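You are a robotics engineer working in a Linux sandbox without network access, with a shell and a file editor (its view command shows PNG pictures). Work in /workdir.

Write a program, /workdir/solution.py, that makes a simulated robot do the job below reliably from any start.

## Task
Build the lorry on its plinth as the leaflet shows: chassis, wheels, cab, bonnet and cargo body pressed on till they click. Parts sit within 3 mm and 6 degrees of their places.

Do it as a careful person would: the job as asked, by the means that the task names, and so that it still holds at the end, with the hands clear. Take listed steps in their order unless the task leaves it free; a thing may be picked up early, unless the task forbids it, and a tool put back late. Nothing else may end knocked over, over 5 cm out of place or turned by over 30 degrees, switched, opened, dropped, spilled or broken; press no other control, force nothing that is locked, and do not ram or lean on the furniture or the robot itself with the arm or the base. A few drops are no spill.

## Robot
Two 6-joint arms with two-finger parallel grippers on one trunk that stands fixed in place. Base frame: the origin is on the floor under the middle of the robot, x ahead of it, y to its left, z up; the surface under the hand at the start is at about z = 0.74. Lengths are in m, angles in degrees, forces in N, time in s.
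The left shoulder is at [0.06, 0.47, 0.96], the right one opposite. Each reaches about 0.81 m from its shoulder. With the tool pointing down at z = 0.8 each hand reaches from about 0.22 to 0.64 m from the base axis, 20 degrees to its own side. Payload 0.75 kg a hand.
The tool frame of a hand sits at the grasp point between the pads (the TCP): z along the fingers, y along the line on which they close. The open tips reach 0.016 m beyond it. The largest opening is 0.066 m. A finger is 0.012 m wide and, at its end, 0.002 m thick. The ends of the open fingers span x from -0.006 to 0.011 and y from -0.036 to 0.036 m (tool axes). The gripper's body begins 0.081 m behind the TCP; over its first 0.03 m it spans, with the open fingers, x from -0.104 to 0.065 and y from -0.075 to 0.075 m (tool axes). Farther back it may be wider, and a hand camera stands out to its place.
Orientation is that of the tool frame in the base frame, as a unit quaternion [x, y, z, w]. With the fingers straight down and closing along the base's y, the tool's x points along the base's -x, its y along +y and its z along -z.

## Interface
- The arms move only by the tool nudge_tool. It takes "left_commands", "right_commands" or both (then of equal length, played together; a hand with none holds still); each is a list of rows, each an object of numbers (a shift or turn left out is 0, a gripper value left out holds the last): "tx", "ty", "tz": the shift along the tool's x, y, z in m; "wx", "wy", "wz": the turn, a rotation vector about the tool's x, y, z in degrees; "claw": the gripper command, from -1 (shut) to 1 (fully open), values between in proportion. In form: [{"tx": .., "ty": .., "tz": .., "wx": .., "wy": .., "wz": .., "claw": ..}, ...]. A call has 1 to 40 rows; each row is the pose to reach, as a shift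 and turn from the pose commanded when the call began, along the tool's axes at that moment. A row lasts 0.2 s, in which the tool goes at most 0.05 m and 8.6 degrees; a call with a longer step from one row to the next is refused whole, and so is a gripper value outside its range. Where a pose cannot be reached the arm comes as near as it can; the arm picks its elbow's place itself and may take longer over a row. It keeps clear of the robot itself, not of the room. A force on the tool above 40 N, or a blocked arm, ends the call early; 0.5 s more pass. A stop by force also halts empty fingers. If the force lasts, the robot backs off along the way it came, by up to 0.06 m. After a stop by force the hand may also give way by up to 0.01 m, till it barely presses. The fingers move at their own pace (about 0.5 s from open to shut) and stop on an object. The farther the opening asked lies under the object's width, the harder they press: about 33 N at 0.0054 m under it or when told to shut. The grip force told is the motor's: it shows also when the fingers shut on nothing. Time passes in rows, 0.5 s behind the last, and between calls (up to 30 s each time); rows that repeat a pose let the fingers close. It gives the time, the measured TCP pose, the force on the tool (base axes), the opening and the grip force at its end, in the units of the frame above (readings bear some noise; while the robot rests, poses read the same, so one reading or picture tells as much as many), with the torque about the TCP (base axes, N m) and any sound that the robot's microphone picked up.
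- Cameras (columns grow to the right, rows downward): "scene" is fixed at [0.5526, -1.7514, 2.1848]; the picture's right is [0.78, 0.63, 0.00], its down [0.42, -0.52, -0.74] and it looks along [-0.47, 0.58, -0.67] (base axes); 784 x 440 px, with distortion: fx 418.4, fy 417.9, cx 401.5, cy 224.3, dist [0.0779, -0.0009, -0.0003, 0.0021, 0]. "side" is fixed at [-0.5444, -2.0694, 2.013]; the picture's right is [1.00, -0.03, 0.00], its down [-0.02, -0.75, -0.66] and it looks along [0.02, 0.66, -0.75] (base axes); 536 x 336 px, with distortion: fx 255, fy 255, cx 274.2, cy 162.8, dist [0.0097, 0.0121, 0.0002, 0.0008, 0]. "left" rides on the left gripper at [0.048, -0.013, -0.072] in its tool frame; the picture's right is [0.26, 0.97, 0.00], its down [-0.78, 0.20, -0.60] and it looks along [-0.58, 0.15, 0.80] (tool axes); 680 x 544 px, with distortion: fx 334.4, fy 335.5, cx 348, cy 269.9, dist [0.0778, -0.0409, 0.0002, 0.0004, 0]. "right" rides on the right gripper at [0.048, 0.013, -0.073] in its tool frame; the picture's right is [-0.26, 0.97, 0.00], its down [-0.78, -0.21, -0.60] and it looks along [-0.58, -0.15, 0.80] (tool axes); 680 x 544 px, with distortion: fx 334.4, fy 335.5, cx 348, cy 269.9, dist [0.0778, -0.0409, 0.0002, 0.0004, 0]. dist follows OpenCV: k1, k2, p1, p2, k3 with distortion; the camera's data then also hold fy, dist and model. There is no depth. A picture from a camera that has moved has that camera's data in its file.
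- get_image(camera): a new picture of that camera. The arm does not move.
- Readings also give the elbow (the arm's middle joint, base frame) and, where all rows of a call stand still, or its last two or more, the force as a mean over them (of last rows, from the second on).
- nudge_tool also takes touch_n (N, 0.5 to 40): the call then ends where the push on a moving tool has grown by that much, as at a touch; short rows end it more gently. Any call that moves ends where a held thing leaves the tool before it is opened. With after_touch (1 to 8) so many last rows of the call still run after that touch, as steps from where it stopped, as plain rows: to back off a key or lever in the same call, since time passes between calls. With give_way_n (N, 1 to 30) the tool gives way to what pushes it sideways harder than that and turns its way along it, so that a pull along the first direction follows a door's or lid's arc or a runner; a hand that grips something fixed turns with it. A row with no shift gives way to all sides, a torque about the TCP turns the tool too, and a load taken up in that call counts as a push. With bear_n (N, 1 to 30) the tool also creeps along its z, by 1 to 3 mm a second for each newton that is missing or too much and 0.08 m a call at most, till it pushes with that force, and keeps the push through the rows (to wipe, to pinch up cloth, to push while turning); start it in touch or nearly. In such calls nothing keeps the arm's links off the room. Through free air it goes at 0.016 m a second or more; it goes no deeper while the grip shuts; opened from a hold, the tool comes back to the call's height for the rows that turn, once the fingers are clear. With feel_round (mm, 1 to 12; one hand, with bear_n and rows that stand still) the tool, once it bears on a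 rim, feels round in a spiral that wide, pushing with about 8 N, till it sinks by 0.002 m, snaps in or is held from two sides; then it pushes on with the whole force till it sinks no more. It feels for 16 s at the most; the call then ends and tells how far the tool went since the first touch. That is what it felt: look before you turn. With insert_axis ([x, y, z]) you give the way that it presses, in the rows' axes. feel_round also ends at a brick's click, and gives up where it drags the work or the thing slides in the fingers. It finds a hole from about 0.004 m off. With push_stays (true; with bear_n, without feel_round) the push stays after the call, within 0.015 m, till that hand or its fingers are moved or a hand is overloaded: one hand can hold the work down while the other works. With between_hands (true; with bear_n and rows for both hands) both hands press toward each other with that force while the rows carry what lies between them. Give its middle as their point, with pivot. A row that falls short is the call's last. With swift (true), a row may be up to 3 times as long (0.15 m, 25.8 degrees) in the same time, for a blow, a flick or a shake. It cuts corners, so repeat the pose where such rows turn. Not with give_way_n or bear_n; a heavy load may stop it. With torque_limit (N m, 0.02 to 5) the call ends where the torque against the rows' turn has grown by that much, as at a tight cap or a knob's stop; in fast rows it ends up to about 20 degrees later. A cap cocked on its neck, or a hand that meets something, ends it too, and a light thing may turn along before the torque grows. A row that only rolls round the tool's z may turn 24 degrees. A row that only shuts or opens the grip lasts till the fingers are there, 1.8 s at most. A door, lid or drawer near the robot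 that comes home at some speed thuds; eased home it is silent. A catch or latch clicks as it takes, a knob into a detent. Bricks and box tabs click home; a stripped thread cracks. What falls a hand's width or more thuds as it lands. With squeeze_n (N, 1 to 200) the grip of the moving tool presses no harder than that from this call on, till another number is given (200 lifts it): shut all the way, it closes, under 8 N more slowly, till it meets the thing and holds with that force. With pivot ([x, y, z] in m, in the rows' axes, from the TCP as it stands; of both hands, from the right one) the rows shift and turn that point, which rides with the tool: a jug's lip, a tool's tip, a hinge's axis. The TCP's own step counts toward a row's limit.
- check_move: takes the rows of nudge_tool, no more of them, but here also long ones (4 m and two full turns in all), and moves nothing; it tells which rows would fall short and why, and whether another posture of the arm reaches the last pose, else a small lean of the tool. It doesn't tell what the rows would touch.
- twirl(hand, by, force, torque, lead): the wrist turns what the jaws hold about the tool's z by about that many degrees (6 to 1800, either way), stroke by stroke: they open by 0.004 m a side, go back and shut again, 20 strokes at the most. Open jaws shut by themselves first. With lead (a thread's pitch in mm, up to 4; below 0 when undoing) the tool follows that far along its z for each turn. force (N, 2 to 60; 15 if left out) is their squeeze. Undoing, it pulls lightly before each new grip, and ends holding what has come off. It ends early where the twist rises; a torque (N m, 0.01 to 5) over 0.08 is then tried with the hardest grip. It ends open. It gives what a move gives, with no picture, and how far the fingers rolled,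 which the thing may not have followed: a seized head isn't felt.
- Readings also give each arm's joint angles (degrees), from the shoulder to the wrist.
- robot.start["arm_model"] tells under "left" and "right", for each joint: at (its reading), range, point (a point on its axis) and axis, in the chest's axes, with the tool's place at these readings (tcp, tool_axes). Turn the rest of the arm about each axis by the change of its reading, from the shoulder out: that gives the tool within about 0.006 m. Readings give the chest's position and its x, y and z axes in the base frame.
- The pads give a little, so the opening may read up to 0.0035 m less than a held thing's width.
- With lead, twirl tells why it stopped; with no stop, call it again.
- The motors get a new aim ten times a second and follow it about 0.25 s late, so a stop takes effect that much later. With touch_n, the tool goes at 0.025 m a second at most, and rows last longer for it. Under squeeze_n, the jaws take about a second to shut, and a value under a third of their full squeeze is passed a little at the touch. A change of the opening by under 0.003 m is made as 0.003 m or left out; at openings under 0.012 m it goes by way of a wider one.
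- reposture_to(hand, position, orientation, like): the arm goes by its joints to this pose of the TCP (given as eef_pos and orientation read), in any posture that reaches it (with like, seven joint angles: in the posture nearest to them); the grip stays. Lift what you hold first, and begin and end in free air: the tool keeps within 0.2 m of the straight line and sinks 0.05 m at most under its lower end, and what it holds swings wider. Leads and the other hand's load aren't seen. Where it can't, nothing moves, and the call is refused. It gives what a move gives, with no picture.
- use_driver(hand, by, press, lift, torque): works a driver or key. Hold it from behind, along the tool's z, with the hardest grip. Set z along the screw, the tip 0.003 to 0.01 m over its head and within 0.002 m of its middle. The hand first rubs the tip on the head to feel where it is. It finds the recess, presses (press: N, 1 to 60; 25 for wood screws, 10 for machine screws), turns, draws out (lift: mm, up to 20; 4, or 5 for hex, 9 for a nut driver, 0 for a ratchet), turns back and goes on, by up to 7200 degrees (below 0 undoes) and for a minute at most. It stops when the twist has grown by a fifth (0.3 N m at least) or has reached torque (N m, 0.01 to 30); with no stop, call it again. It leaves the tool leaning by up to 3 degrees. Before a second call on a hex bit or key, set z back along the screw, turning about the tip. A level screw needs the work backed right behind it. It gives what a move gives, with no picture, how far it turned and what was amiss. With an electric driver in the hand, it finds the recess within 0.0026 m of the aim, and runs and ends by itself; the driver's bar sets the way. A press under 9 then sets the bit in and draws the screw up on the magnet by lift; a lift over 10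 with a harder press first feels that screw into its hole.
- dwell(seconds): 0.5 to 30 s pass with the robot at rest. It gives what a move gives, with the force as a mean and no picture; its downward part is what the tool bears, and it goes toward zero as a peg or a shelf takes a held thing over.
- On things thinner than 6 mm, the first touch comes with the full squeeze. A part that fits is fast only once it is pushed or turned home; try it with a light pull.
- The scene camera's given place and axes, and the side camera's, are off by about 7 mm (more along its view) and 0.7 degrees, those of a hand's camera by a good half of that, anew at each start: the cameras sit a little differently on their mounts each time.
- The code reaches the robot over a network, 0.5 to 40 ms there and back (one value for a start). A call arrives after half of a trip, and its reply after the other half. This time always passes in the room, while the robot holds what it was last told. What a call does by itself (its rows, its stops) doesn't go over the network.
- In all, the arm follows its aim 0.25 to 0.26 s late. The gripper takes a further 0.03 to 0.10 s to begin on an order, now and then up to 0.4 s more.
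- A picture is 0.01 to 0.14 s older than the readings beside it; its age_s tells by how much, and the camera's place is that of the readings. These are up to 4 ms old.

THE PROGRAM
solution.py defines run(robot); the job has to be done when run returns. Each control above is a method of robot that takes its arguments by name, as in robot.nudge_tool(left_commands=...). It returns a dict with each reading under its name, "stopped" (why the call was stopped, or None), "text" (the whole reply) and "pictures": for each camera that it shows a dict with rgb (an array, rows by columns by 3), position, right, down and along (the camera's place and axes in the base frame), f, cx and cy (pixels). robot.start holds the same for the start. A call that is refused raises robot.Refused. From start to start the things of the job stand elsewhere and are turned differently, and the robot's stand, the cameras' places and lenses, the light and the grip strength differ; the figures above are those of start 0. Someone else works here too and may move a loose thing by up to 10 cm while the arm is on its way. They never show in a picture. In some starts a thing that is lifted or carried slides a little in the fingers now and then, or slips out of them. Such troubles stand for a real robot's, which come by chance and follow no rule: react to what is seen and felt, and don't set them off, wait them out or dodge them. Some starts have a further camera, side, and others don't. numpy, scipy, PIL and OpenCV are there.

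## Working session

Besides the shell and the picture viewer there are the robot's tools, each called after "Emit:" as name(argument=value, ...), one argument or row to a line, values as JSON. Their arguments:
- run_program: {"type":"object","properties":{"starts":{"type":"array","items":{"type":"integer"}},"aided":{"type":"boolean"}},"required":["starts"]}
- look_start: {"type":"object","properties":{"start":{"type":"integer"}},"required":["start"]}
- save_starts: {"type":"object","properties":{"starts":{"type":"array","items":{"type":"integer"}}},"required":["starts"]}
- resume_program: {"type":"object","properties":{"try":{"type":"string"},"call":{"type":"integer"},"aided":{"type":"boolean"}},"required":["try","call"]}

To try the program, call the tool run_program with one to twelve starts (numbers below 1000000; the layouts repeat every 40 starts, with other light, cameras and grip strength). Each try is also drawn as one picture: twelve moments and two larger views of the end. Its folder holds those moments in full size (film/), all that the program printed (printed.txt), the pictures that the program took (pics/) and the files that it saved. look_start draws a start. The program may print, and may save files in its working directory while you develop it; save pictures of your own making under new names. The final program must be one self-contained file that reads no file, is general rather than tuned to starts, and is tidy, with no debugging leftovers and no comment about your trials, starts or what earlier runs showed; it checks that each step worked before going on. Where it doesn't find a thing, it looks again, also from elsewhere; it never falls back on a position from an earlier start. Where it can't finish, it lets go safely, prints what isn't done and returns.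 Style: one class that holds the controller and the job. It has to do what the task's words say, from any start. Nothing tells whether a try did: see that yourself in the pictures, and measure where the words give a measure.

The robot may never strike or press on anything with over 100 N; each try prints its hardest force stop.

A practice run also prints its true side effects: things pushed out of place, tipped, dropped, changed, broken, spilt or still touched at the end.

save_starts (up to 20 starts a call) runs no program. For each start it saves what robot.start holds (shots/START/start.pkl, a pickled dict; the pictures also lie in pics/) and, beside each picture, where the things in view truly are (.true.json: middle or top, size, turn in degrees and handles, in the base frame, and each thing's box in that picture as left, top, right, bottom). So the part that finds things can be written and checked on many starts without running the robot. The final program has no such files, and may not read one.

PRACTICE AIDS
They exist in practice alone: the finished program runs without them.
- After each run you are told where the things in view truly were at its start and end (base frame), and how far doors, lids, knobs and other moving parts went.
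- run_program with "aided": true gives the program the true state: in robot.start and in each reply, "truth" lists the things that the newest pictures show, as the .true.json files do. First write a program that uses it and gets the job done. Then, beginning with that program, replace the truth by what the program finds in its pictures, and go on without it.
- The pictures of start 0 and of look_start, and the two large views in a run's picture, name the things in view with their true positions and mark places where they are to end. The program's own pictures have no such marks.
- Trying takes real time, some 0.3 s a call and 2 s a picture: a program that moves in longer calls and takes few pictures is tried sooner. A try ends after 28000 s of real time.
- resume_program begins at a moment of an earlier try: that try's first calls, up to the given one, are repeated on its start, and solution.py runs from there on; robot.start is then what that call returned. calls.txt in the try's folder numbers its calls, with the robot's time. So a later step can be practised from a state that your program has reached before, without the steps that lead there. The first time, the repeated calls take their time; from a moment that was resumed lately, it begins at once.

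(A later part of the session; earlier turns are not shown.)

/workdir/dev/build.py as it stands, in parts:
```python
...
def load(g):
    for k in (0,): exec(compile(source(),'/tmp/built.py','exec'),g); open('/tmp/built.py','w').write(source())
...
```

```bash
cd /workdir; for s in 27 13; do echo "=== $s"; grep -E -A1 "SETBACK" runs/027_start$s/log.txt | cut -c1-200 | grep -v "^--" | head -30;  grep -E "tow|slid|found|push back|result|plan " runs/027_start$s/log.txt | grep -v judge | cut -c1-150; done
```

```text
=== 27
  152 0 chassis: SETBACK RuntimeError('stopped in row 7 (left hand): the held thing left the tool; the commanded pose is now the measured one') 
    at attempt><lambda>>fit>insert>lower>travel>follow>drive
  340 0 chassis: SETBACK RuntimeError('the chassis is not seated') 
    at attempt><lambda>>fit>confirm>fail
  482 0 chassis: SETBACK RuntimeError('the chassis is not seated') 
    at attempt><lambda>>fit>confirm>fail
  524 0 chassis: SETBACK RuntimeError('the plinth is not where it was') 
    at attempt><lambda>>fit>insert>lower
  543 0 chassis: SETBACK RuntimeError('no place to put the chassis') 
    at attempt>recover>set_aside
  543 0 chassis: SETBACK RuntimeError('no place to put the chassis') 
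    at attempt>recover>set_aside
  543 0 chassis: SETBACK RuntimeError('no place to put the chassis') 
    at attempt>recover>set_aside
  100 0 chassis: plan left 0.8 regrasp False hands 0 [-10.6  -0.   28.7] [178.5   0.   23.5]
  234 0 chassis: plan left 0.7 regrasp False hands 0 [-3.6  0.  30.5] [  0. 165.   0.]
  340 0 chassis: result [ 1.1 -2.6 14.7] score 0.56 click False 
  352 0 chassis: plan left 1.2 regrasp False hands 0 [-14.2  -0.   25.3] [170.4   0.   57.9]
  482 0 chassis: result [11.  -0.9 13.4] score 0.63 click False 
  494 0 chassis: plan left 1.2 regrasp False hands 0 [-8.4  0.  29.7] [  0.  142.5   0. ]
=== 13
  224 1 wheel: SETBACK RuntimeError('stopped in row 20 (left hand): the held thing left the tool; the commanded pose is now the measured one') 
    at attempt><lambda>>fit>insert>lower>travel>follow>drive
  419 1 wheel: SETBACK RuntimeError('the wheel is nowhere to be seen') 
    at attempt><lambda>>fit>locate>fail
  632 1 wheel: SETBACK RuntimeError('the wheel is nowhere to be seen') 
    at attempt><lambda>>fit>locate>fail
  854 1 wheel: SETBACK RuntimeError('the wheel is nowhere to be seen') 
    at attempt><lambda>>fit>locate>fail
 1035 1 wheel: SETBACK RuntimeError('the wheel is nowhere to be seen') 
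    at attempt><lambda>>fit>locate>fail
 1237 1 wheel: SETBACK RuntimeError('the wheel is nowhere to be seen') 
    at attempt><lambda>>fit>locate>fail
 1398 1 wheel: SETBACK RuntimeError('the wheel is nowhere to be seen') 
    at attempt><lambda>>fit>locate>fail
   96 0 chassis: plan left 0.7 regrasp False hands 0 [-3.6  0.  30.5] [  0. 165.   0.]
  193 0 chassis: result [0.4 0.5 0.8] score 0.65 click True 
  193 1 wheel: plan left 0.7 regrasp False hands 0 [11.4 -0.   5.1] [-135.3   -0.   118.7]
```

```bash
cd /workdir; for s in 11 3 0 2; do echo "=== $s"; grep -E "SETBACK|tow|slid|: found|push back|result|plan |again|heard: (pop|thud)" runs/027_start$s/log.txt | grep -v judge | sed -e 's/regrasp/rg/; s/ hands / h/; s/\(plan .* h[0-9]\).*/\1/' | cut -c1-130; done
```

```text
=== 11
  165 survey: slid [-2.1 -1.3  0. ] [ 0.   0.  -0.2]
  201 0 chassis: plan left 1.4 rg False h0
  267 0 chassis: result [0.4 0.4 0.2] score 0.67 click True 
  267 1 wheel: tow left 1.3 [-76.4  -2.8  -0.1] [-0.  -0.   2.1]
  303 1 wheel: slid [-8.   1.1  0.1] [ 0.   0.  -0.2]
  327 1 wheel: found [3.6 1.7 0.1] [ 0.   0.  -0.9]
  327 1 wheel: plan left 0.4 rg False h0
  502 1 wheel: result [0.3 0.4 0.7] score 0.53 click True 
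  502 2 wheel: plan left 0.7 rg False h0
  618 2 wheel: result [0.5 0.2 0.3] score 0.60 click True 
  618 3 wheel: plan right 1.0 rg False h0
  751 3 wheel: result [0.5 0.2 0.4] score 0.68 click True 
  751 4 wheel: plan right 1.8 rg False h0
  759 4 wheel: SETBACK RuntimeError('the wheel is not where it was') 
  833 4 wheel: plan right 1.8 rg False h0
 1080 4 wheel: result [ 1.9  8.4 12.1] score 0.62 click False 
 1080 4 wheel: SETBACK RuntimeError('the wheel is not seated') 
 1092 4 wheel: plan right 3.9 rg False h0
  #723 nudge_ r n5 [ 24.6  -0.9 -11.9] F[-2.3 -1.4  0.2] w51.9 g33 heard: pop
 1211 4 wheel: again 0 
 1247 4 wheel: result [ 3.7 -0.1  0.2] score 0.55 click True 
 1247 5 radiator: plan left 0.3 rg False h0
 1305 5 radiator: result [0.7 0.7 0.7] score 0.66 click False 
 1305 6 engine: plan left 0.4 rg False h0
 1380 6 engine: result [0.3 0.6 0.4] score 0.54 click False 
 1380 7 cab: tow left 0.6 [-59.2  14.7   0.2] [-0.  0. -2.]
 1409 7 cab: slid [-3.4 -1.9 -0.2] [ 0.  -0.   0.5]
 1437 7 cab: found [-1.8 -1.  -0.3] [ 0.  -0.   0.8]
 1437 7 cab: plan left 2.3 rg False h0
 1572 7 cab: result [0.2 0.9 0.4] score 0.59 click True 
 1572 8 bonnet: plan left 0.2 rg False h0
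 1668 8 bonnet: result [0.3 0.1 0.3] score 0.65 click True 
 1668 9 steering: plan left 1.7 rg False h0
 1759 9 steering: result [0.1 0.3 0.9] score 0.32 click False 
 1759 10 seat: plan left 8.5 rg False h1
  #1327 nudge_ r n1 [-0.7 -0.3 -0.6] F[0.5 8.  2.3] w25.0 g32 heard: pop
 2006 10 seat: again 0 
 2054 10 seat: again 8 
 2086 10 seat: again 7 
 2091 10 seat: SETBACK RuntimeError('no way to press') 
 2091 10 seat: again 4 
 2166 10 seat: again 3 
 2231 10 seat: again 2 
 2305 10 seat: again 1 
  #1639 nudge_ l n10 [-12.5   7.2 -33.8] F[ 0.9 -0.7 -1.4] w0.0 g26 heard: pop
 2432 10 seat: result [ 0.4 -0.3  1.8] score 0.40 click False 
 2432 11 seat: plan left 8.4 rg True h0
 2475 11 seat: plan left 4.6 rg False h0
 2547 11 seat: again 0 
 2593 11 seat: again 8 
 2642 11 seat: result [ 0.6 -0.3  1.7] score 0.39 click False 
 2642 12 windscreen: plan right 2.7 rg False h0
 2726 12 windscreen: result [0.6 0.  0.4] score 0.59 click False 
 2750 13 roof: plan left inf rg False h0
 2750 13 roof: SETBACK RuntimeError('no way to grasp the roof') 
 2801 13 roof: plan right 5.8 rg False h0
 2875 13 roof: result [0.6 0.2 0.2] score 0.72 click False 
 2875 14 tank: plan left 6.6 rg True h0
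 2929 14 tank: plan left 2.4 rg False h0
 2992 14 tank: result [0.1 0.1 0.7] score 0.49 click False 
 2992 15 cargo: plan right 6.2 rg False h1
 3010 15 cargo: SETBACK RuntimeError('the cargo is not where it was') 
 3074 15 cargo: plan left 6.1 rg True h0
 3156 15 cargo: plan left 0.4 rg False h0
 3254 15 cargo: result [ 0.2 -0.6  0.3] score 0.55 click True 
 3254 16 drum: plan right 6.7 rg True h0
 3288 16 drum: SETBACK RuntimeError('the drum is not where it was') 
 3354 16 drum: plan right 6.6 rg True h0
 3412 16 drum: plan left 2.6 rg False h0
 3501 16 drum: result [ 0.9 -0.1  1.6] score 0.39 click False 
 3501 17 drum: plan right 4.1 rg False h0
 3526 17 drum: SETBACK RuntimeError('the drum is not where it was') 
=== 3
  100 0 chassis: plan left 0.3 rg False h0
  195 0 chassis: result [0.5 0.6 0.3] score 0.64 click True 
  195 1 wheel: plan left 1.6 rg False h0
  329 1 wheel: result [0.4 0.3 1.4] score 0.50 click True 
  329 2 wheel: plan left 0.6 rg False h0
  460 2 wheel: result [1.2 1.1 0.8] score 0.47 click True 
  460 3 wheel: plan right 1.5 rg False h0
  585 3 wheel: result [0.8 0.4 0.4] score 0.54 click True 
  585 4 wheel: plan right 0.9 rg False h0
  725 4 wheel: result [1.  1.5 1.1] score 0.49 click True 
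  725 5 radiator: plan left 1.0 rg False h0
  788 5 radiator: result [1.2 0.4 3.9] score 0.62 click False 
  788 6 engine: plan left 0.3 rg False h0
  912 6 engine: result [0.6 0.8 0.5] score 0.60 click False 
  912 7 cab: tow left 0.3 [26.  10.7  0.2] [0.  0.  1.6]
  936 7 cab: slid [ 2.8  4.8 -0.2] [-0.  -0.  -0.2]
  963 7 cab: found [-1.6  3.7 -0.2] [-0.  -0.  -1.1]
  963 7 cab: plan left 0.2 rg False h0
 1035 7 cab: result [0.2 0.4 0.3] score 0.63 click True 
 1035 8 bonnet: plan left 0.5 rg False h0
 1145 8 bonnet: result [0.3 0.4 0.1] score 0.58 click True 
 1145 9 steering: plan left 1.2 rg False h0
 1227 9 steering: result [ 0.1 -0.   0.5] score 0.33 click False 
 1227 10 seat: plan left 8.3 rg True h0
 1285 10 seat: plan left 4.5 rg False h0
 1359 10 seat: result [ 0.2 -0.3  1. ] score 0.48 click False 
 1359 11 seat: plan left 4.5 rg False h0
 1451 11 seat: result [ 0.5 -0.2  1.3] score 0.48 click False 
 1451 12 windscreen: plan right 0.6 rg False h0
 1545 12 windscreen: result [ 0.2 -0.5  1. ] score 0.53 click False 
 1569 13 roof: plan right 4.0 rg False h0
 1639 13 roof: result [ 0.5 -0.5  0.1] score 0.72 click False 
 1639 14 tank: plan left 3.9 rg False h0
 1749 14 tank: result [0.5 0.3 2.7] score 0.51 click False 
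 1749 15 cargo: plan left 0.7 rg False h0
 1764 15 cargo: SETBACK RuntimeError('the cargo is not where it was') 
 1823 15 cargo: plan left 1.7 rg False h0
 1940 15 cargo: result [0.4 0.3 0.7] score 0.62 click True 
 1967 16 drum: plan left 2.6 rg False h0
 2047 16 drum: result [1.1 0.4 1.5] score 0.35 click False 
 2047 17 drum: plan right 2.0 rg False h0
 2136 17 drum: result [0.8 0.5 2.3] score 0.28 click False 
 2136 18 wheel: plan right 5.9 rg True h0
 2188 18 wheel: plan left 1.7 rg False h0
 2279 18 wheel: result [0.1 1.7 0.2] score 0.48 click False 
 2279 19 tailgate: plan right 5.6 rg False h0
 2345 19 tailgate: result [0.5 0.3 0.8] score 0.57 click False 
=== 0
  162 survey: slid [-3.2 -0.4  0. ] [ 0.   0.  -0.1]
  202 0 chassis: plan left 0.5 rg False h0
  265 0 chassis: result [0.4 0.6 0.7] score 0.66 click True 
  265 1 wheel: plan left 0.5 rg False h0
  382 1 wheel: result [0.2 0.1 0.2] score 0.60 click True 
  382 2 wheel: plan left 0.7 rg False h0
  486 2 wheel: result [0.5 0.4 0.4] score 0.60 click True 
  486 3 wheel: plan right 1.7 rg False h0
  608 3 wheel: result [0.8 0.2 0. ] score 0.52 click True 
  608 4 wheel: plan right 3.9 rg False h0
  942 4 wheel: result [1.2 4.1 4.7] score 0.24 click True 
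  942 5 radiator: plan left 0.4 rg False h0
 1010 5 radiator: result [0.8 0.4 0.7] score 0.62 click False 
 1010 6 engine: plan left 0.4 rg False h0
 1082 6 engine: result [1.  0.8 1.4] score 0.52 click False 
 1082 7 cab: tow left 0.5 [-121.2   -4.5    0.1] [0.  0.  2.1]
 1122 7 cab: slid [-12.6   5.1  -0. ] [-0.  -0.  -0.3]
 1152 7 cab: found [ 7.4  3.2 -0.1] [ 0.  -0.  -0.6]
 1152 7 cab: plan left 0.8 rg False h0
 1226 7 cab: result [0.4 0.6 0.4] score 0.56 click True 
 1226 8 bonnet: plan left 0.2 rg False h0
 1335 8 bonnet: result [0.3 0.5 0.5] score 0.62 click True 
 1335 9 steering: plan left 1.4 rg False h0
 1415 9 steering: result [0.4 0.1 0.5] score 0.31 click False 
 1415 10 seat: plan left 8.3 rg True h0
 1468 10 seat: plan left 4.5 rg False h0
 1545 10 seat: result [0.2 0.6 2.1] score 0.49 click False 
 1545 11 seat: plan left 8.4 rg True h0
 1600 11 seat: plan left 4.6 rg False h0
 1689 11 seat: result [ 0.3 -0.1  1.5] score 0.49 click False 
 1689 12 windscreen: plan right 1.7 rg False h0
 1769 12 windscreen: result [ 0.4 -0.3  0.2] score 0.55 click False 
 1794 13 roof: plan right 7.4 rg False h0
 1868 13 roof: result [ 0.6 -0.6  0.5] score 0.64 click False 
 1868 14 tank: plan left 1.8 rg False h0
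 1973 14 tank: result [0.3 0.2 2.3] score 0.43 click False 
 1973 15 cargo: plan left 1.4 rg False h0
 2088 15 cargo: result [0.6 0.6 0.8] score 0.65 click True 
 2088 16 drum: plan left 2.2 rg False h0
 2223 16 drum: result [2.6 9.6 2.2] score 0.10 click False 
 2223 16 drum: SETBACK RuntimeError('the drum is not seated') 
 2298 16 drum: result [0.6 0.8 1.6] score 0.47 click False 
 2298 17 drum: plan right 3.5 rg False h0
 2376 17 drum: result [ 0.8 -0.4  0.6] score 0.41 click False 
 2376 18 wheel: plan right 5.5 rg True h0
 2435 18 wheel: plan left 1.4 rg False h0
 2518 18 wheel: result [0.2 1.3 0.4] score 0.48 click False 
 2518 19 tailgate: plan right 5.5 rg False h1
 2657 19 tailgate: result [0.4 0.1 0.9] score 0.58 click False 
 2657 end: push back left [[-1.5, -1.6, -1.0], [inf, inf, inf]] [113.6  -0.8   0. ] [-0.  -0.  -1.6]
 2696 end: slid [ 1.2  3.3 -0. ] [ 0.  -0.   0.5]
 2728 end: found [ 1.7  5.9 -0. ] [-0.  -0.   0.6]
 2771 end: slid [ 2.4  0.5 -0.1] [-0.  -0.  -0.2]
=== 2
   98 0 chassis: plan left 0.4 rg False h0
  190 0 chassis: result [0.4 0.4 0.5] score 0.66 click True 
  190 1 wheel: plan left 1.0 rg False h0
  313 1 wheel: result [0.9 0.9 1.3] score 0.48 click True 
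  313 2 wheel: plan left 0.6 rg False h0
  442 2 wheel: result [0.3 0.4 0.9] score 0.45 click True 
  442 3 wheel: plan right 1.1 rg False h0
  566 3 wheel: result [0.5 0.1 0.2] score 0.59 click True 
  566 4 wheel: plan right 1.0 rg False h0
  698 4 wheel: result [1.7 0.3 0.3] score 0.59 click True 
  698 5 radiator: plan left 5.6 rg False h1
  807 5 radiator: result [0.7 0.8 2.8] score 0.58 click False 
  807 6 engine: plan left 0.6 rg False h0
  878 6 engine: result [0.6 0.9 0.3] score 0.59 click False 
  878 7 cab: tow left 0.4 [-25.7  21.3   0.1] [-0.1  0.   2.2]
  911 7 cab: slid [-2.6  2.  -0.1] [ 0.1 -0.  -0.6]
  939 7 cab: found [ 0.2  0.8 -0.1] [ 0.1 -0.  -2. ]
  939 7 cab: plan left 0.2 rg False h0
 1022 7 cab: result [0.1 0.6 0.5] score 0.62 click True 
 1022 8 bonnet: plan left 0.3 rg False h0
 1210 8 bonnet: result [0.1 0.6 0.5] score 0.50 click False 
 1210 9 steering: plan left 1.0 rg False h0
 1287 9 steering: result [0.3 0.5 0.5] score 0.30 click False 
 1287 10 seat: plan left 8.2 rg True h0
 1345 10 seat: plan left 4.5 rg False h0
  #974 nudge_ l n9 [-56.8   0.7  47.9] F[-1.1  1.9 15.5] w24.8 g32 heard: pop
 1426 10 seat: SETBACK RuntimeError('the seat sits badly in the fingers') 
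 1479 10 seat: plan left 9.0 rg False h1
 1603 10 seat: result [0.4 0.4 2.4] score 0.37 click False 
 1603 11 seat: plan left 8.3 rg True h0
 1658 11 seat: plan left 4.5 rg False h0
 1732 11 seat: result [ 0.5 -0.4  0.9] score 0.49 click False 
 1732 12 windscreen: plan right 0.7 rg False h0
 1808 12 windscreen: result [ 0.6 -0.3  0.4] score 0.59 click False 
 1834 13 roof: plan right 4.6 rg False h0
 1920 13 roof: result [ 0.4 -0.4  0.5] score 0.70 click False 
 1920 14 tank: plan left 3.2 rg False h0
 2023 14 tank: result [0.4 0.1 2.8] score 0.44 click False 
 2023 15 cargo: plan right 2.6 rg False h0
 2130 15 cargo: result [0.1 0.1 0.6] score 0.64 click True 
 2130 16 drum: plan left 2.1 rg False h0
 2204 16 drum: result [0.8 1.  1.1] score 0.37 click False 
 2204 17 drum: plan right 2.4 rg False h0
 2297 17 drum: SETBACK RuntimeError('the drum sits badly in the fingers') 
 2349 17 drum: plan left 2.2 rg False h0
 2438 17 drum: result [1.9 0.1 2.5] score 0.40 click False 
 2438 18 wheel: plan right 5.6 rg True h0
 2492 18 wheel: plan left 1.6 rg False h0
 2575 18 wheel: result [0.1 1.5 0.7] score 0.46 click False 
 2575 19 tailgate: plan right 4.4 rg False h0
 2645 19 tailgate: result [0.3 0.2 0.6] score 0.58 click False 
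 2645 end: push back left [[-1.2, -0.1, 1.0], [-0.6, 0.4, 1.4]] [26.3 -3.3  0. ] [0.  0.  0.6]
 2673 end: slid [1.  0.3 0. ] [-0.   0.  -0.2]
 2703 end: found [ 1.2  1.8 -0. ] [-0.   0.  -0.2]
```

```bash
cd /workdir; grep -n -B14 -A12 "held thing left" runs/027_start13/log.txt | cut -c1-220 | head -50; cat > /tmp/q.py <<'E'
import pickle,numpy as np
np.set_printoptions(precision=3,suppress=True,linewidth=200)
import sys
from scipy.spatial.transform import Rotation as R
c=pickle.load(open(f'/workdir/runs/{sys.argv[1]}/calls.pkl','rb'))
for i,(n,name,k,r) in enumerate(c):
    if 'held thing left' in (r['stopped'] or ''):
        h='left' if 'left hand' in r['stopped'] else 'right'
        for n,name,k,r in c[i-3:i+2]:
            print(n,name,r['time'],np.array(r[h+'_eef_pos']),R.from_quat(r[h+'_orientation']).as_matrix()[:,2],r[h+'_gripper_width'],r['stopped'],[l for l in r['text'].splitlines() if 'heard' in l])
        n,name,k,r=c[i]; p=c[i-1][3]; M=R.from_quat(p[h+'_orientation']).as_matrix()
        for j,row in enumerate(k[h+'_commands']): print(j+1,np.array(p[h+'_eef_pos'])+M@[row['tx'],row['ty'],row['tz']],np.round([row['wx'],row['wy'],row['wz']]))
E
python3 /tmp/q.py 027_start13;  python3 /tmp/q.py 027_start27
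```

```text
79-  look [25, 26] tool [-0.6  0.9 -0.2] plinth [0.1 0.1 0. ] left:0.69/346 righ:0.53/193 plin:0.64/1851 chas:0.65/1295 whee:0.61/64 cab:0.50/318 bonn:0.47/193 stee:0.36/70 roof:0.73/127 drum:0.57/315
80-  193 0 chassis: result [0.4 0.5 0.8] score 0.65 click True 
81-        truth: est-true rel. plinth [0.2 0.3 0.1] tilt 0 (plinth [ 2.4 -1.2  0.5])
82-  193 1 wheel: plan left 0.7 regrasp False hands 0 [11.4 -0.   5.1] [-135.3   -0.   118.7]
83-  #106 nudge_ r n18 [ 337.8  160.8 -255.4] F[1.7 0.6 1. ] w65.9 g0 head pan, tilt: [6.2, 51.4]
84-  #107 nudge_ l n2 [0. 0. 0.] F[-1.1  1.  -0.6] w65.9 g0 head pan, tilt: [6.2, 51.4]
85-  #108 nudge_ l n24 [101.2 417.2  -8.3] F[ 0.  -0.3 -0.3] w65.9 g0 head pan, tilt: [6.2, 51.4]
86-  look [27] tool [-0.4  0.3 -0.3] plinth [-0. -0.  0.] left:0.72/443 whee:0.67/334 whee:0.61/331 seat:0.58/73
87-  #111 nudge_ l n5 [ 0.2 -1.5 24.8] F[-1.1  0.5 -1.2] w65.9 g0 head pan, tilt: [6.2, 51.4]
88-  look [28] tool [-0.2 -0.2 -0.2] plinth [-0. -0.  0.] left:0.74/453 whee:0.61/382 whee:0.57/226 seat:0.53/78
89-  #114 nudge_ l n4 [-0.7 -0.2 20.2] F[-1.  -0.3 -1.4] w65.9 g0 head pan, tilt: [6.2, 51.4]
90-  look [29] tool [ 0.1  0.1 -0.3] plinth [-0.  0.  0.] left:0.74/371 whee:0.62/420 whee:0.56/87 seat:0.46/64
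91-  #117 nudge_ l n2 [0. 0. 0.] F[ 0.5  1.2 -0.1] w50.6 g33 head pan, tilt: [6.2, 51.4]
92-  #118 nudge_ l n5 [  5.    0.4 -30.5] F[ 0.2 -0.1 -0.2] w50.6 g33 head pan, tilt: [6.2, 51.4]
93:  #119 nudge_ l n20 [337.3 -15.3  56.8] F[ 1.3 -1.7 -0.5] w0.0 g22 head pan, tilt: [6.2, 51.4] | stopped in row 20 (left hand): the held thing left the tool; the commanded pose is now the measured one
94:  224 1 wheel: SETBACK RuntimeError('stopped in row 20 (left hand): the held thing left the tool; the commanded pose is now the measured one') 
95-    at attempt><lambda>>fit>insert>lower>travel>follow>drive
96-  #120 nudge_ l n2 [  5.4  -0.3 -12.5] F[ 0.  -0.7 -2.2] w0.0 g22 head pan, tilt: [6.2, 51.4] | heard: thud
97-  #121 nudge_ l n10 [  0.5   1.5 -45. ] F[-0.5  0.2 -0.5] w0.0 g22 head pan, tilt: [6.2, 51.4]
98-  #122 nudge_ l n18 [-318.5  113.8 -206.3] F[1.4 0.3 1.8] w0.0 g22 head pan, tilt: [6.2, 51.4]
99-  #123 repost l n0  F[ 0.3 -0.5  1.1] w0.0 g22 head pan, tilt: [6.2, 51.4]
100-  #124 nudge_ l n2 [0. 0. 0.] F[-0.3  1.2  1.4] w65.4 g0 head pan, tilt: [6.2, 51.4]
101-  #125 nudge_ l n18 [  10.7 -368.9   53.3] F[ 0.2  1.4 -0.8] w65.4 g0 head pan, tilt: [6.2, 51.4]
102-  look [30] tool [ 0.  -0.3 -0.2] plinth [0.  0.1 0. ] left:0.62/236 righ:0.61/292 plin:0.64/893 whee:0.53/58 cab:0.66/268 bonn:0.64/305 stee:0.48/157 wind:0.55/119 roof:0.60/97 carg:0.58/395 drum:0.54/68 tail:0.55/8
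103-  #128 nudge_ l n11 [68.7 69.9 42.6] F[-0.7 -0.1  0.2] w65.4 g0 head pan, tilt: [6.2, 51.4]
104-  look [31] tool [ 0.4 -0.4  0.3] plinth [-0.   0.1  0. ] left:0.86/167 righ:0.53/312 plin:0.54/796 whee:0.46/98 whee:0.46/95 wind:0.50/71 roof:0.56/48 carg:0.53/320 drum:0.52/56 whee:0.33/106 tail:0.48/48
105-  #131 nudge_ l n23 [-167.2   51.1   26.9] F[ 3.2 -6.8  0.8] w65.4 g0 head pan, tilt: [6.2, 51.4]
106-  look [32] tool [0.2 1.  0.4] plinth [-0.1  0.   0. ] left:0.69/283 righ:0.48/125 plin:0.69/678 whee:0.61/174 cab:0.75/81 bonn:0.66/402 stee:0.56/134 seat:0.48/93 seat:0.49/53 carg:0.47/328
115 dwell 215.9 [0.344 0.458 0.787] [-0.039 -0.148 -0.988] 0.0659 None []
117 nudge_tool 217.8 [0.345 0.457 0.787] [-0.037 -0.147 -0.988] 0.0506 None []
118 nudge_tool 219.4 [0.347 0.457 0.82 ] [-0.025 -0.151 -0.988] 0.0506 None []
119 nudge_tool 223.9 [0.369 0.119 0.803] [-0.287 -0.145 -0.947] 0.0 stopped in row 20 (left hand): the held thing left the tool; the commanded pose is now the measured one []
120 nudge_tool 224.8 [0.369 0.119 0.803] [-0.288 -0.143 -0.947] 0.0 None ['heard: thud']
1 [0.354 0.457 0.855] [2. 0. 0.]
2 [0.352 0.457 0.881] [2. 0. 0.]
3 [0.363 0.436 0.871] [-1.  1. -0.]
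4 [0.376 0.414 0.874] [-2.  1. -0.]
5 [0.387 0.391 0.875] [-3.  2. -1.]
6 [0.396 0.367 0.877] [-5.  2. -1.]
7 [0.403 0.341 0.878] [-6.  2. -1.]
8 [0.407 0.314 0.878] [-7.  2. -1.]
9 [0.409 0.287 0.878] [-8.  2. -1.]
10 [0.409 0.258 0.878] [-10.   2.  -1.]
11 [0.406 0.23  0.878] [-11.   2.  -1.]
12 [0.401 0.201 0.877] [-12.   2.  -1.]
13 [0.392 0.172 0.876] [-13.   1.  -1.]
14 [0.382 0.144 0.874] [-15.   1.  -1.]
15 [0.368 0.116 0.873] [-16.   0.  -1.]
16 [0.367 0.117 0.846] [-16.   0.  -1.]
17 [0.367 0.117 0.824] [-16.  -0.  -1.]
18 [0.366 0.117 0.802] [-16.  -0.  -1.]
19 [0.366 0.117 0.802] [-16.  -0.  -1.]
20 [0.371 0.116 0.814] [-15.   1.  -1.]
53 dwell 146.8 [0.447 0.213 0.777] [ 0.271  0.001 -0.962] 0.066 None []
55 nudge_tool 148.3 [0.447 0.213 0.778] [ 0.271  0.001 -0.962] 0.0393 None []
56 nudge_tool 149.8 [0.446 0.214 0.803] [ 0.264  0.005 -0.965] 0.0393 None []
57 nudge_tool 152.3 [0.458 0.122 0.882] [ 0.269  0.011 -0.963] 0.0 stopped in row 7 (left hand): the held thing left the tool; the commanded pose is now the measured one ['heard: thud']
58 nudge_tool 153.2 [0.459 0.122 0.882] [ 0.275  0.011 -0.961] 0.0 None []
1 [0.451 0.212 0.835] [-0.  1. -0.]
2 [0.45  0.212 0.86 ] [-0.  1. -0.]
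3 [0.449 0.213 0.886] [-0.  1. -0.]
4 [0.453 0.186 0.87 ] [ 1. -1. -0.]
5 [0.457 0.157 0.871] [ 1. -1. -0.]
6 [0.459 0.129 0.871] [ 1. -1. -1.]
7 [0.457 0.102 0.871] [ 1. -0. -1.]
8 [0.453 0.075 0.87 ] [ 1. -0. -2.]
9 [0.447 0.049 0.869] [ 1. -0. -2.]
10 [0.438 0.024 0.867] [ 1. -0. -2.]
11 [0.436 0.025 0.836] [ 1. -0. -2.]
12 [0.435 0.026 0.812] [ 1. -0. -2.]
13 [0.435 0.026 0.812] [ 1. -0. -2.]
14 [0.439 0.024 0.826] [-0.  0. -3.]
```

View /workdir/runs/027_start27/film.png

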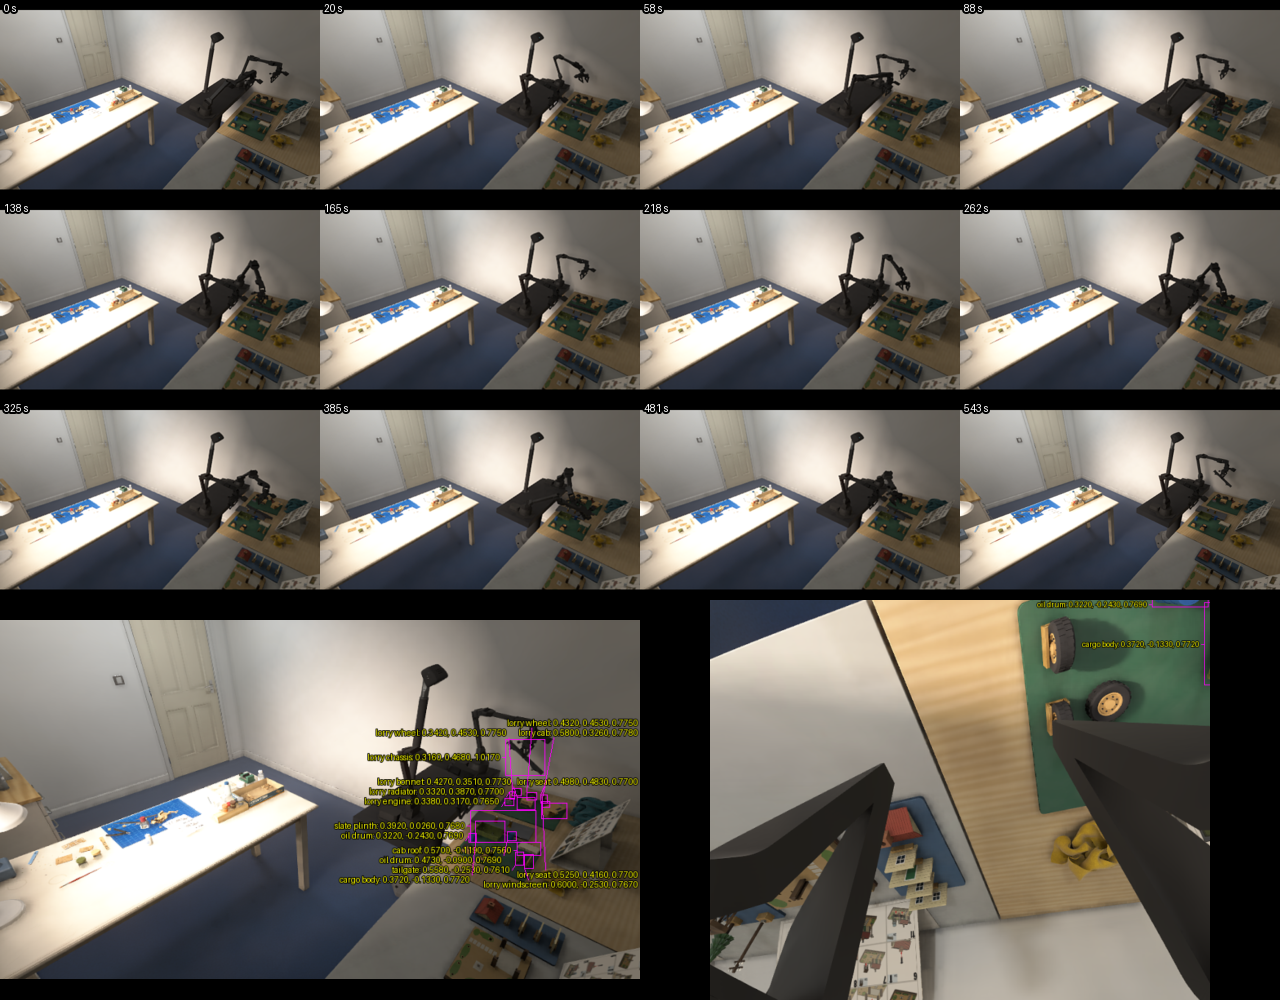

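```bash
cd /workdir; sed -n '/SETBACK/,$p' runs/027_start27/log.txt | grep -vE "^  #.*nudge_ [lr] n[0-9]+ .*g0 *$" | sed 's/head pan.*//' | cut -c1-210 | head -120
```

```text
  152 0 chassis: SETBACK RuntimeError('stopped in row 7 (left hand): the held thing left the tool; the commanded pose is now the measured one') 
    at attempt><lambda>>fit>insert>lower>travel>follow>drive
  #58 nudge_ l n2 [  6.    1.9 -12.5] F[ 1.8 -1.6 -0.8] w0.0 g23 
  #59 nudge_ l n10 [  1.6  -0.4 -45.2] F[-1.6  1.2 -1.4] w0.0 g22 
  #60 nudge_ l n31 [ -88.5 -351.5 -133.1] F[0.5 0.3 1.2] w0.0 g22 
  #61 repost l n0  F[-0.6 -0.2 -0.5] w0.0 g23 
  look [16] tool [-0.3  1.  -0.3] plinth [-0.1 -0.3 -0. ] left:0.69/227 righ:0.56/183 plin:0.67/498 cab:0.72/421 bonn:0.60/153 seat:0.63/72 wind:0.58/65 roof:0.66/123 carg:0.61/54
  look [17] tool [-1.7 -0.  -0.5] plinth [-0.2 -0.  -0. ] left:0.41/271 righ:0.51/359 plin:0.63/520 whee:0.42/48 whee:0.47/140 radi:0.54/83 engi:0.51/223 cab:0.79/375 roof:0.61/123 carg:0.50/353 drum:0.68/70 wh
  look [18] tool [-1.3  0.9 -0.1] plinth [-0.2  0.1  0. ] left:0.62/369 righ:0.59/181 plin:0.73/514 whee:0.58/49 radi:0.63/138 engi:0.52/147 bonn:0.62/372 roof:0.62/177 carg:0.65/124
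  195 0 chassis: judge chassis found True sure False at [462.8 183.7 763.8] up [ 0.  0. 10.] | 9051(c8284 s0.61 n1874) 6827(c7378 s0.47 n2019) 6111(c7348 s0.47 n1817) 4809(c6547 s0.42 n1884) 
  look [19] tool [ 0.2 -0.4 -0.2] plinth [ 0. -0. -0.] left:0.58/183 righ:0.61/85 plin:0.53/434 cab:0.73/466 bonn:0.68/397 seat:0.59/144 seat:0.50/59 roof:0.63/92 tank:0.66/214
  look [20] tool [ 0.1 -0.2 -0.6] plinth [ 0.  -0.1  0. ] left:0.50/310 righ:0.51/334 plin:0.63/439 whee:0.48/117 radi:0.63/198 engi:0.56/182 cab:0.81/464 bonn:0.67/204 seat:0.60/53 roof:0.63/92 carg:0.52/306 d
  look [21] tool [-0.3  0.5 -0.4] plinth [ 0.  -0.1 -0. ] left:0.62/433 plin:0.72/343 whee:0.59/180 whee:0.60/215 cab:0.69/82 bonn:0.57/496 stee:0.40/52 seat:0.58/80
  234 0 chassis: judge chassis found True sure True at [462.7 183.7 763.8] up [-0.  0. 10.] | 9553(c8764 s0.60 n1992) 7280(c8037 s0.47 n1954) 5934(c7697 s0.44 n1999) 4757(c7111 s0.38 n1892) 
  234 0 chassis: plan left 0.7 regrasp False hands 0 [-3.6  0.  30.5] [  0. 165.   0.]
  look [22] tool [-0.5  0.4  0.3] plinth [-0.  0. -0.] left:0.84/137 plin:0.47/125 chas:0.68/554 cab:0.56/120 bonn:0.53/179 seat:0.60/85
  look [23] tool [-0.3  0.1  0.1] plinth [-0.  0. -0.] left:0.86/140 plin:0.46/124 chas:0.67/588 cab:0.57/86 bonn:0.58/85
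  look [24] tool [-0.3 -0.  -0.1] plinth [-0.  0. -0.] left:0.86/143 plin:0.43/112 chas:0.66/616 cab:0.58/76
  #97 nudge_ l n2 [0. 0. 0.] F[-0.6  1.2  0.9] w39.3 g28 
  #98 nudge_ l n5 [ -8.3   0.7 -29.6] F[ 0.5  0.3 -1.8] w39.3 g29 
  #99 nudge_ l n13 [  14.2 -158.2  -27.2] F[ 0.8 -1.2 -1.2] w39.3 g29 
  look [25] tool [ 1.  -0.7 -0.2] plinth [-0.2  0.1 -0. ] hand [-0.3  0.   0.   0.1  0.3  0.2] left:0.72/152 righ:0.46/150 plin:0.76/179 chas:0.60/597 cab:0.64/54 roof:0.65/101 drum:0.45/145
  273 0 chassis: search plinth from 0.38 [14.6  0.  -0.1] [-0.   0.  -0.1]
  look [26, 27] tool [ 0.1 -0.   0.1] plinth [14.3  0.  -0.1] hand [-0.2 -0.   0.2 -0.1  0.   0.1] left:0.75/182 righ:0.56/251 plin:0.43/703 chas:0.62/1107 whee:0.52/41 cab:0.60/148 bonn:0.48/70 roof:0.58/242 c
  #107 nudge_ l n4 [-11.4   1.   14.4] F[ 0.4  1.1 -1.8] w39.3 g29 
  #108 nudge_ l n3 [-0.1 -0.2 -0.3] F[-1.6  1.  -1.8] w39.3 g29 
  look [28, 29] tool [-0.2 -0.1 -0.4] plinth [ 0.1 -0.  -0. ] hand [-0.  0.  0. -0.  0.  0.] left:0.72/184 righ:0.56/250 plin:0.46/614 chas:0.25/1197 cab:0.59/121 roof:0.56/272 carg:0.50/325 drum:0.51/204
  280 0 chassis: before [ 0.7 -0.1 13. ] [-0.1 -0.1  0. ]
        truth: est-true rel. plinth [-75.1  -2.1   0.6] tilt 7 (plinth [71.1  0.4  0.4])
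  #112 nudge_ l n2 [ 4.5  3.  11. ] F[ 0.3 -1.3 -1. ] w39.3 g29 
  creep e7 n19 (left/aside/press) 11.1/1.4/0 10.4/0.6/0 10.1/0.6/1 9.4/0.4/0 9.4/0.4/0 9.3/0.5/1 9.2/0.5/2 9.1/0.5/2 7.0/0.5/0 6.8/0.6/0 6.5/0.5/0 5.8/0.7/0 5.4/0.6/0 5.0/0.5/0 4.6/0.6/0 4.4/0.8/1 3.0/1.0/0 1.4
  297 0 chassis: search chassis from 0.21 [-3.4  0.1 -1.5] [0.  9.5 0.1]
  297 0 chassis: search plinth from 0.42 [0. 0. 0.] [0. 0. 0.]
  look [30, 31] tool [ 0.1 -0.2  0.2] plinth [-0.1  0.1 -0.1] hand [-2.5  0.1  1.9 -0.3 13.2 -0.1] left:0.70/255 righ:0.55/253 plin:0.42/706 chas:0.59/998 cab:0.55/101 roof:0.56/228 carg:0.49/325 drum:0.53/181
  297 0 chassis: crept [-3.2 -0.9 -1.1] [ 0.4 13.4  0.3]
        truth: est-true rel. plinth [-75.1  -2.    0.1] tilt 13 (plinth [71.1  0.5  0.4])
  #135 nudge_ l n3 [10.7  8.  15.3] F[ 0.5 -0.8 11.3] w39.3 g29 
  #136 nudge_ l n3 [3.2 1.  4.5] F[ 2.  -1.2 15.5] w39.3 g29 
  #137 nudge_ l n3 [0.4 2.2 4.3] F[-0.7  0.7 14.4] w39.3 g29 
  #138 nudge_ l n3 [6.4 4.  8.6] F[ 2.4 -0.3 19.1] w39.3 g29 
  #139 nudge_ l n3 [1.1 5.  7.9] F[ 4.7 -7.6 25.1] w39.3 g29 
  #140 nudge_ l n5 [-21.  -17.7 -46.1] F[-4.3  5.5 -0.5] w39.3 g28 
  310 0 chassis: search plinth from 0.43 [0. 0. 0.] [0. 0. 0.]
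  look [32, 33] tool [-0.3 -0.2 -0.4] plinth [ 0.   0.  -0.1] hand [-0.  -0.   0.  -0.3  0.   0.1] left:0.70/257 righ:0.55/253 plin:0.43/684 chas:0.59/994 cab:0.55/101 roof:0.56/233 carg:0.49/325 drum:0.53/182
  look [34, 35] tool [-0.1 -0.3 -0.4] plinth [-0. -0. -0.] left:0.72/337 righ:0.59/236 plin:0.52/1813 chas:0.59/1095 whee:0.55/46 cab:0.61/183 bonn:0.40/66 roof:0.62/303 carg:0.48/325 drum:0.54/277
  look [36] tool [-0.2 -0.  -0.6] plinth [-0.1  0.   0. ] left:0.75/213 righ:0.50/148 plin:0.56/776 chas:0.59/456 cab:0.68/70 roof:0.77/91 carg:0.60/137 drum:0.54/126
  look [37] tool [-0.   0.1 -0.6] plinth [ 0. -0.  0.] left:0.52/212 righ:0.54/378 plin:0.50/965 chas:0.54/582 whee:0.52/180 roof:0.65/173 carg:0.51/402 drum:0.55/63 whee:0.59/198
  look [38] tool [-0.5  1.4 -0.1] plinth [0. 0. 0.] left:0.75/280 righ:0.54/180 plin:0.55/1270 chas:0.56/969 cab:0.73/86 roof:0.76/115 carg:0.49/278 drum:0.41/137
  340 0 chassis: result [ 1.1 -2.6 14.7] score 0.56 click False 
        truth: est-true rel. plinth [-75.3  -2.1  -1. ] tilt 14 (plinth [71.   0.6  0.4])
  340 0 chassis: SETBACK RuntimeError('the chassis is not seated') 
    at attempt><lambda>>fit>confirm>fail
  352 0 chassis: plan left 1.2 regrasp False hands 0 [-14.2  -0.   25.3] [170.4   0.   57.9]
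  look [39] tool [-0.4  0.4 -0. ] plinth [0. 0. 0.] left:0.70/138 righ:0.53/267 plin:0.60/1267 chas:0.65/911 roof:0.60/207 carg:0.56/177 drum:0.52/159
  look [40] tool [ 0.1  0.3 -0.1] plinth [0. 0. 0.] left:0.63/142 righ:0.54/279 plin:0.61/1113 chas:0.65/781 roof:0.60/132 carg:0.53/60 drum:0.49/163
  look [41] tool [ 0.3  0.2 -0. ] plinth [ 0. -0.  0.] righ:0.51/261 plin:0.62/1000 chas:0.65/682 roof:0.53/75 drum:0.46/154
  #178 nudge_ l n2 [0. 0. 0.] F[-0.3 -1.1  0.8] w39.3 g29 
  #179 nudge_ l n4 [ 11.    0.1 -22.7] F[ 2.2 -2.3 -1.3] w39.3 g29 
  #180 nudge_ l n5 [-5.  -1.3 -0.3] F[-0.2 -1.6 -0.9] w39.3 g29 
  look [42] tool [-0.6 -0.2 -0.2] plinth [-0.  -0.1  0.1] hand [ 0.  -0.1  0.3 -0.1  0.   0.3] left:0.69/160 righ:0.57/204 plin:0.64/164 chas:0.64/683 roof:0.61/301 drum:0.54/157
  386 0 chassis: search plinth from 0.40 [0. 0. 0.] [0. 0. 0.]
  look [43, 44] tool [-0.1  0.1 -0. ] plinth [-0.1 -0.   0. ] hand [ 0.1 -0.   0.1 -0.2 -0.2 -0.2] left:0.74/267 righ:0.62/297 plin:0.40/688 chas:0.61/1491 cab:0.51/134 bonn:0.39/96 seat:0.43/41 roof:0.62/385 d
  #188 nudge_ l n3 [-6.7  0.1  8.4] F[-1.7  4.7 -1.5] w39.3 g29 
  #189 nudge_ l n3 [-0.4  0.2  0.1] F[-1.2  2.4 -1.7] w39.3 g29 
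  #190 nudge_ l n3 [ 0.1  0.  -0.2] F[ 0.3  0.7 -1.6] w39.3 g29 
  #191 nudge_ l n3 [ 0.2  0.1 -0.2] F[-0.5  1.2 -2.1] w39.3 g28 
  look [45, 46] tool [0.2 0.1 0.1] plinth [ 0. -0. -0.] hand [ 0. -0.  0. -0. -0.  0.] left:0.49/201 righ:0.61/294 plin:0.43/654 chas:0.31/1387 cab:0.52/175 bonn:0.33/191 roof:0.61/374 drum:0.47/270
  395 0 chassis: before [-0.2  0.4 11.7] [0.1 0.1 0.2]
        truth: est-true rel. plinth [-74.8  -2.6   1.3] tilt 7 (plinth [70.9  1.5  0.4])
  #195 nudge_ l n2 [-8.6 -3.   8.4] F[-0.7  2.5  0.5] w39.3 g29 
  creep e7 n19 (left/aside/press) 9.8/0.2/0 9.2/0.4/2 8.8/0.5/0 7.3/1.8/0 7.2/0.7/-2 7.2/0.4/-1 7.2/0.4/0 7.0/0.7/1 5.8/0.6/0 5.7/0.6/2 5.5/0.6/2 5.3/0.6/3 4.0/0.7/1 3.3/0.8/0 2.7/0.8/-0 1.5/0.6/0 1.0/0.7/1 -0.
  412 0 chassis: search chassis from 0.29 [-14.6   0.1   1.1] [ 0.6 11.   0.7]
  412 0 chassis: search plinth from 0.39 [0. 0. 0.] [0. 0. 0.]
  look [47, 48] tool [ 0.1 -0.   0.3] plinth [ 0.  -0.2 -0. ] hand [ -3.8   0.   -8.7   0.6 -13.9   0.3] left:0.65/153 righ:0.60/293 plin:0.39/650 chas:0.51/1158 cab:0.52/203 bonn:0.35/218 roof:0.59/352 drum:0.
  412 0 chassis: crept [-14.1  -0.9   2.1] [ 0.7 13.7  0.8]
        truth: est-true rel. plinth [-84.9  -3.4   3.3] tilt 14 (plinth [71.   1.3  0.4])
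  #218 nudge_ l n3 [-14.1 -11.2  11.1] F[ 0.5  1.7 11.4] w39.3 g29 
  #219 nudge_ l n3 [-1.6 -5.9  5.8] F[ 1.8 -8.2 16.1] w39.3 g29 
  #220 nudge_ l n3 [-6.6  4.8 -1.3] F[ 3.1 -5.1 18.1] w39.3 g29 
  #221 nudge_ l n3 [-5.9  1.3  1.4] F[ 3.1 -0.5 19.2] w39.3 g29 
  #222 nudge_ l n3 [-2.  -7.3  8.1] F[ 1.  -4.3 26.1] w39.3 g29 
  #223 nudge_ l n5 [ 34.5  16.3 -31.1] F[-0.5 -0.2  4.1] w39.3 g29 
  424 0 chassis: search plinth from 0.39 [0. 0. 0.] [0. 0. 0.]
  look [49, 50] tool [-0.  -0.  -0.1] plinth [-0.1  0.1 -0.1] hand [-0.2  0.  -0.2  0.1 -0.2 -0.1] left:0.62/147 righ:0.60/293 plin:0.39/646 chas:0.50/1156 cab:0.52/202 bonn:0.34/214 roof:0.59/354 drum:0.48/265
  look [51, 52] tool [-0.2  0.1 -0.2] plinth [ 0.  0. -0.] left:0.67/281 righ:0.62/297 plin:0.44/2303 chas:0.46/1619 whee:0.57/72 engi:0.47/60 cab:0.53/202 bonn:0.32/240 roof:0.64/386 carg:0.53/74 drum:0.49/251
  look [53] tool [ 0.6 -0.5  0.6] plinth [10.9  0.2  0.1] left:0.59/253 righ:0.57/281 plin:0.58/806 chas:0.61/540 cab:0.62/52 bonn:0.63/243 seat:0.55/106 roof:0.63/54 tank:0.64/50 carg:0.62/323 drum:0.61/79 whe
  look [54] tool [-0.4 -0.8 -0.8] plinth [-0.   0.5  0.1] left:0.84/208 righ:0.52/344 plin:0.40/964 chas:0.50/549 whee:0.32/143 whee:0.54/149 engi:0.52/118 bonn:0.62/169 roof:0.61/167 carg:0.50/367 drum:0.67/70
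  look [55] tool [-0.3 -0.2 -0.3] plinth [ 0.  -0.3 -0. ] left:0.75/212 righ:0.48/149 plin:0.58/791 chas:0.63/471 cab:0.68/75 roof:0.76/84 carg:0.63/149 drum:0.54/123
  look [56] tool [-0.3  0.1 -1.2] plinth [-0.  -0.1  0. ] left:0.55/213 righ:0.52/389 plin:0.53/978 chas:0.62/603 whee:0.30/47 whee:0.51/173 roof:0.65/179 carg:0.50/401 drum:0.56/61 drum:0.30/63 whee:0.60/194
  look [57] tool [-0.6  1.2  0.3] plinth [-0.  -0.1 -0. ] left:0.75/286 righ:0.49/181 plin:0.60/1258 chas:0.63/960 cab:0.71/90 roof:0.74/112 carg:0.51/274 drum:0.43/134
  482 0 chassis: result [11.  -0.9 13.4] score 0.63 click False 
        truth: est-true rel. plinth [-85.6  -2.5   0.7] tilt 14 (plinth [81.7  1.9  0.2])
  482 0 chassis: SETBACK RuntimeError('the chassis is not seated') 
    at attempt><lambda>>fit>confirm>fail
  494 0 chassis: plan left 1.2 regrasp False hands 0 [-8.4  0.  29.7] [  0.  142.5   0. ]
  look [58] tool [ 0.2 -0.4 -0.2] plinth [-0.1 -0.1 -0. ] left:0.72/165 righ:0.51/141 plin:0.58/759 chas:0.59/473 cab:0.72/102 roof:0.61/124 drum:0.49/162
  look [59] tool [-0.   0.4 -0.1] plinth [ 0. -0. -0.] left:0.71/128 righ:0.43/134 plin:0.58/761 chas:0.60/489 cab:0.73/44 roof:0.66/100 drum:0.36/114
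  look [60] tool [-0.2 -0.4 -0.1] plinth [-0. -0.  0.] left:0.70/103 righ:0.41/135 plin:0.56/709 chas:0.59/461 roof:0.67/84 drum:0.33/64
  #267 nudge_ l n2 [0. 0. 0.] F[ 1.4 -1.2  0.2] w39.3 g29 
  #268 nudge_ l n5 [-13.1  -0.9 -27.8] F[ 0.3 -0.7 -2.2] w39.3 g29 
  #269 nudge_ l n5 [-3.2  0.8  8.1] F[ 1.2 -0.5 -2.6] w39.3 g29 
  look [61] tool [ 0.3  0.2 -0.1] plinth [ 0.  -0.   0.1] hand [-0.5  0.  -1.1 -0.1  0.   0.1] left:0.78/215 righ:0.50/149 plin:0.61/70 chas:0.64/454 cab:0.65/87 roof:0.63/257
  524 0 chassis: search plinth from 0.31 [0. 0. 0.] [0. 0. 0.]
  look [62, 63] tool [-0.   0.2 -0.1] plinth [ 0.2  0.  -0.2] hand [ 0.1 -0.  -0.  -0.1  0.   0.1] left:0.77/322 righ:0.59/233 plin:0.31/542 chas:0.61/1168 cab:0.59/214 bonn:0.26/75 roof:0.58/336 drum:0.41/79
  524 0 chassis: SETBACK RuntimeError('the plinth is not where it was') 
    at attempt><lambda>>fit>insert>lower
  #278 nudge_ l n10 [ -0.6  -0.5 -44.9] F[ 0.8 -4.2 -1.3] w39.3 g30 
  #282 nudge_ l n24 [ -27.4  446.9 -205.9] F[ 0.4 -0.1 -0.7] w39.3 g29 
  543 0 chassis: SETBACK RuntimeError('no place to put the chassis') 
    at attempt>recover>set_aside
  543 0 chassis: SETBACK RuntimeError('no place to put the chassis') 
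    at attempt>recover>set_aside
  543 0 chassis: SETBACK RuntimeError('no place to put the chassis') 
    at attempt>recover>set_aside
Traceback (most recent call last):
  File "solution.py", line 2224, in attempt
    action()
    ~~~~~~^^
  File "solution.py", line 2218, in recover
    self.set_aside(arm)
```

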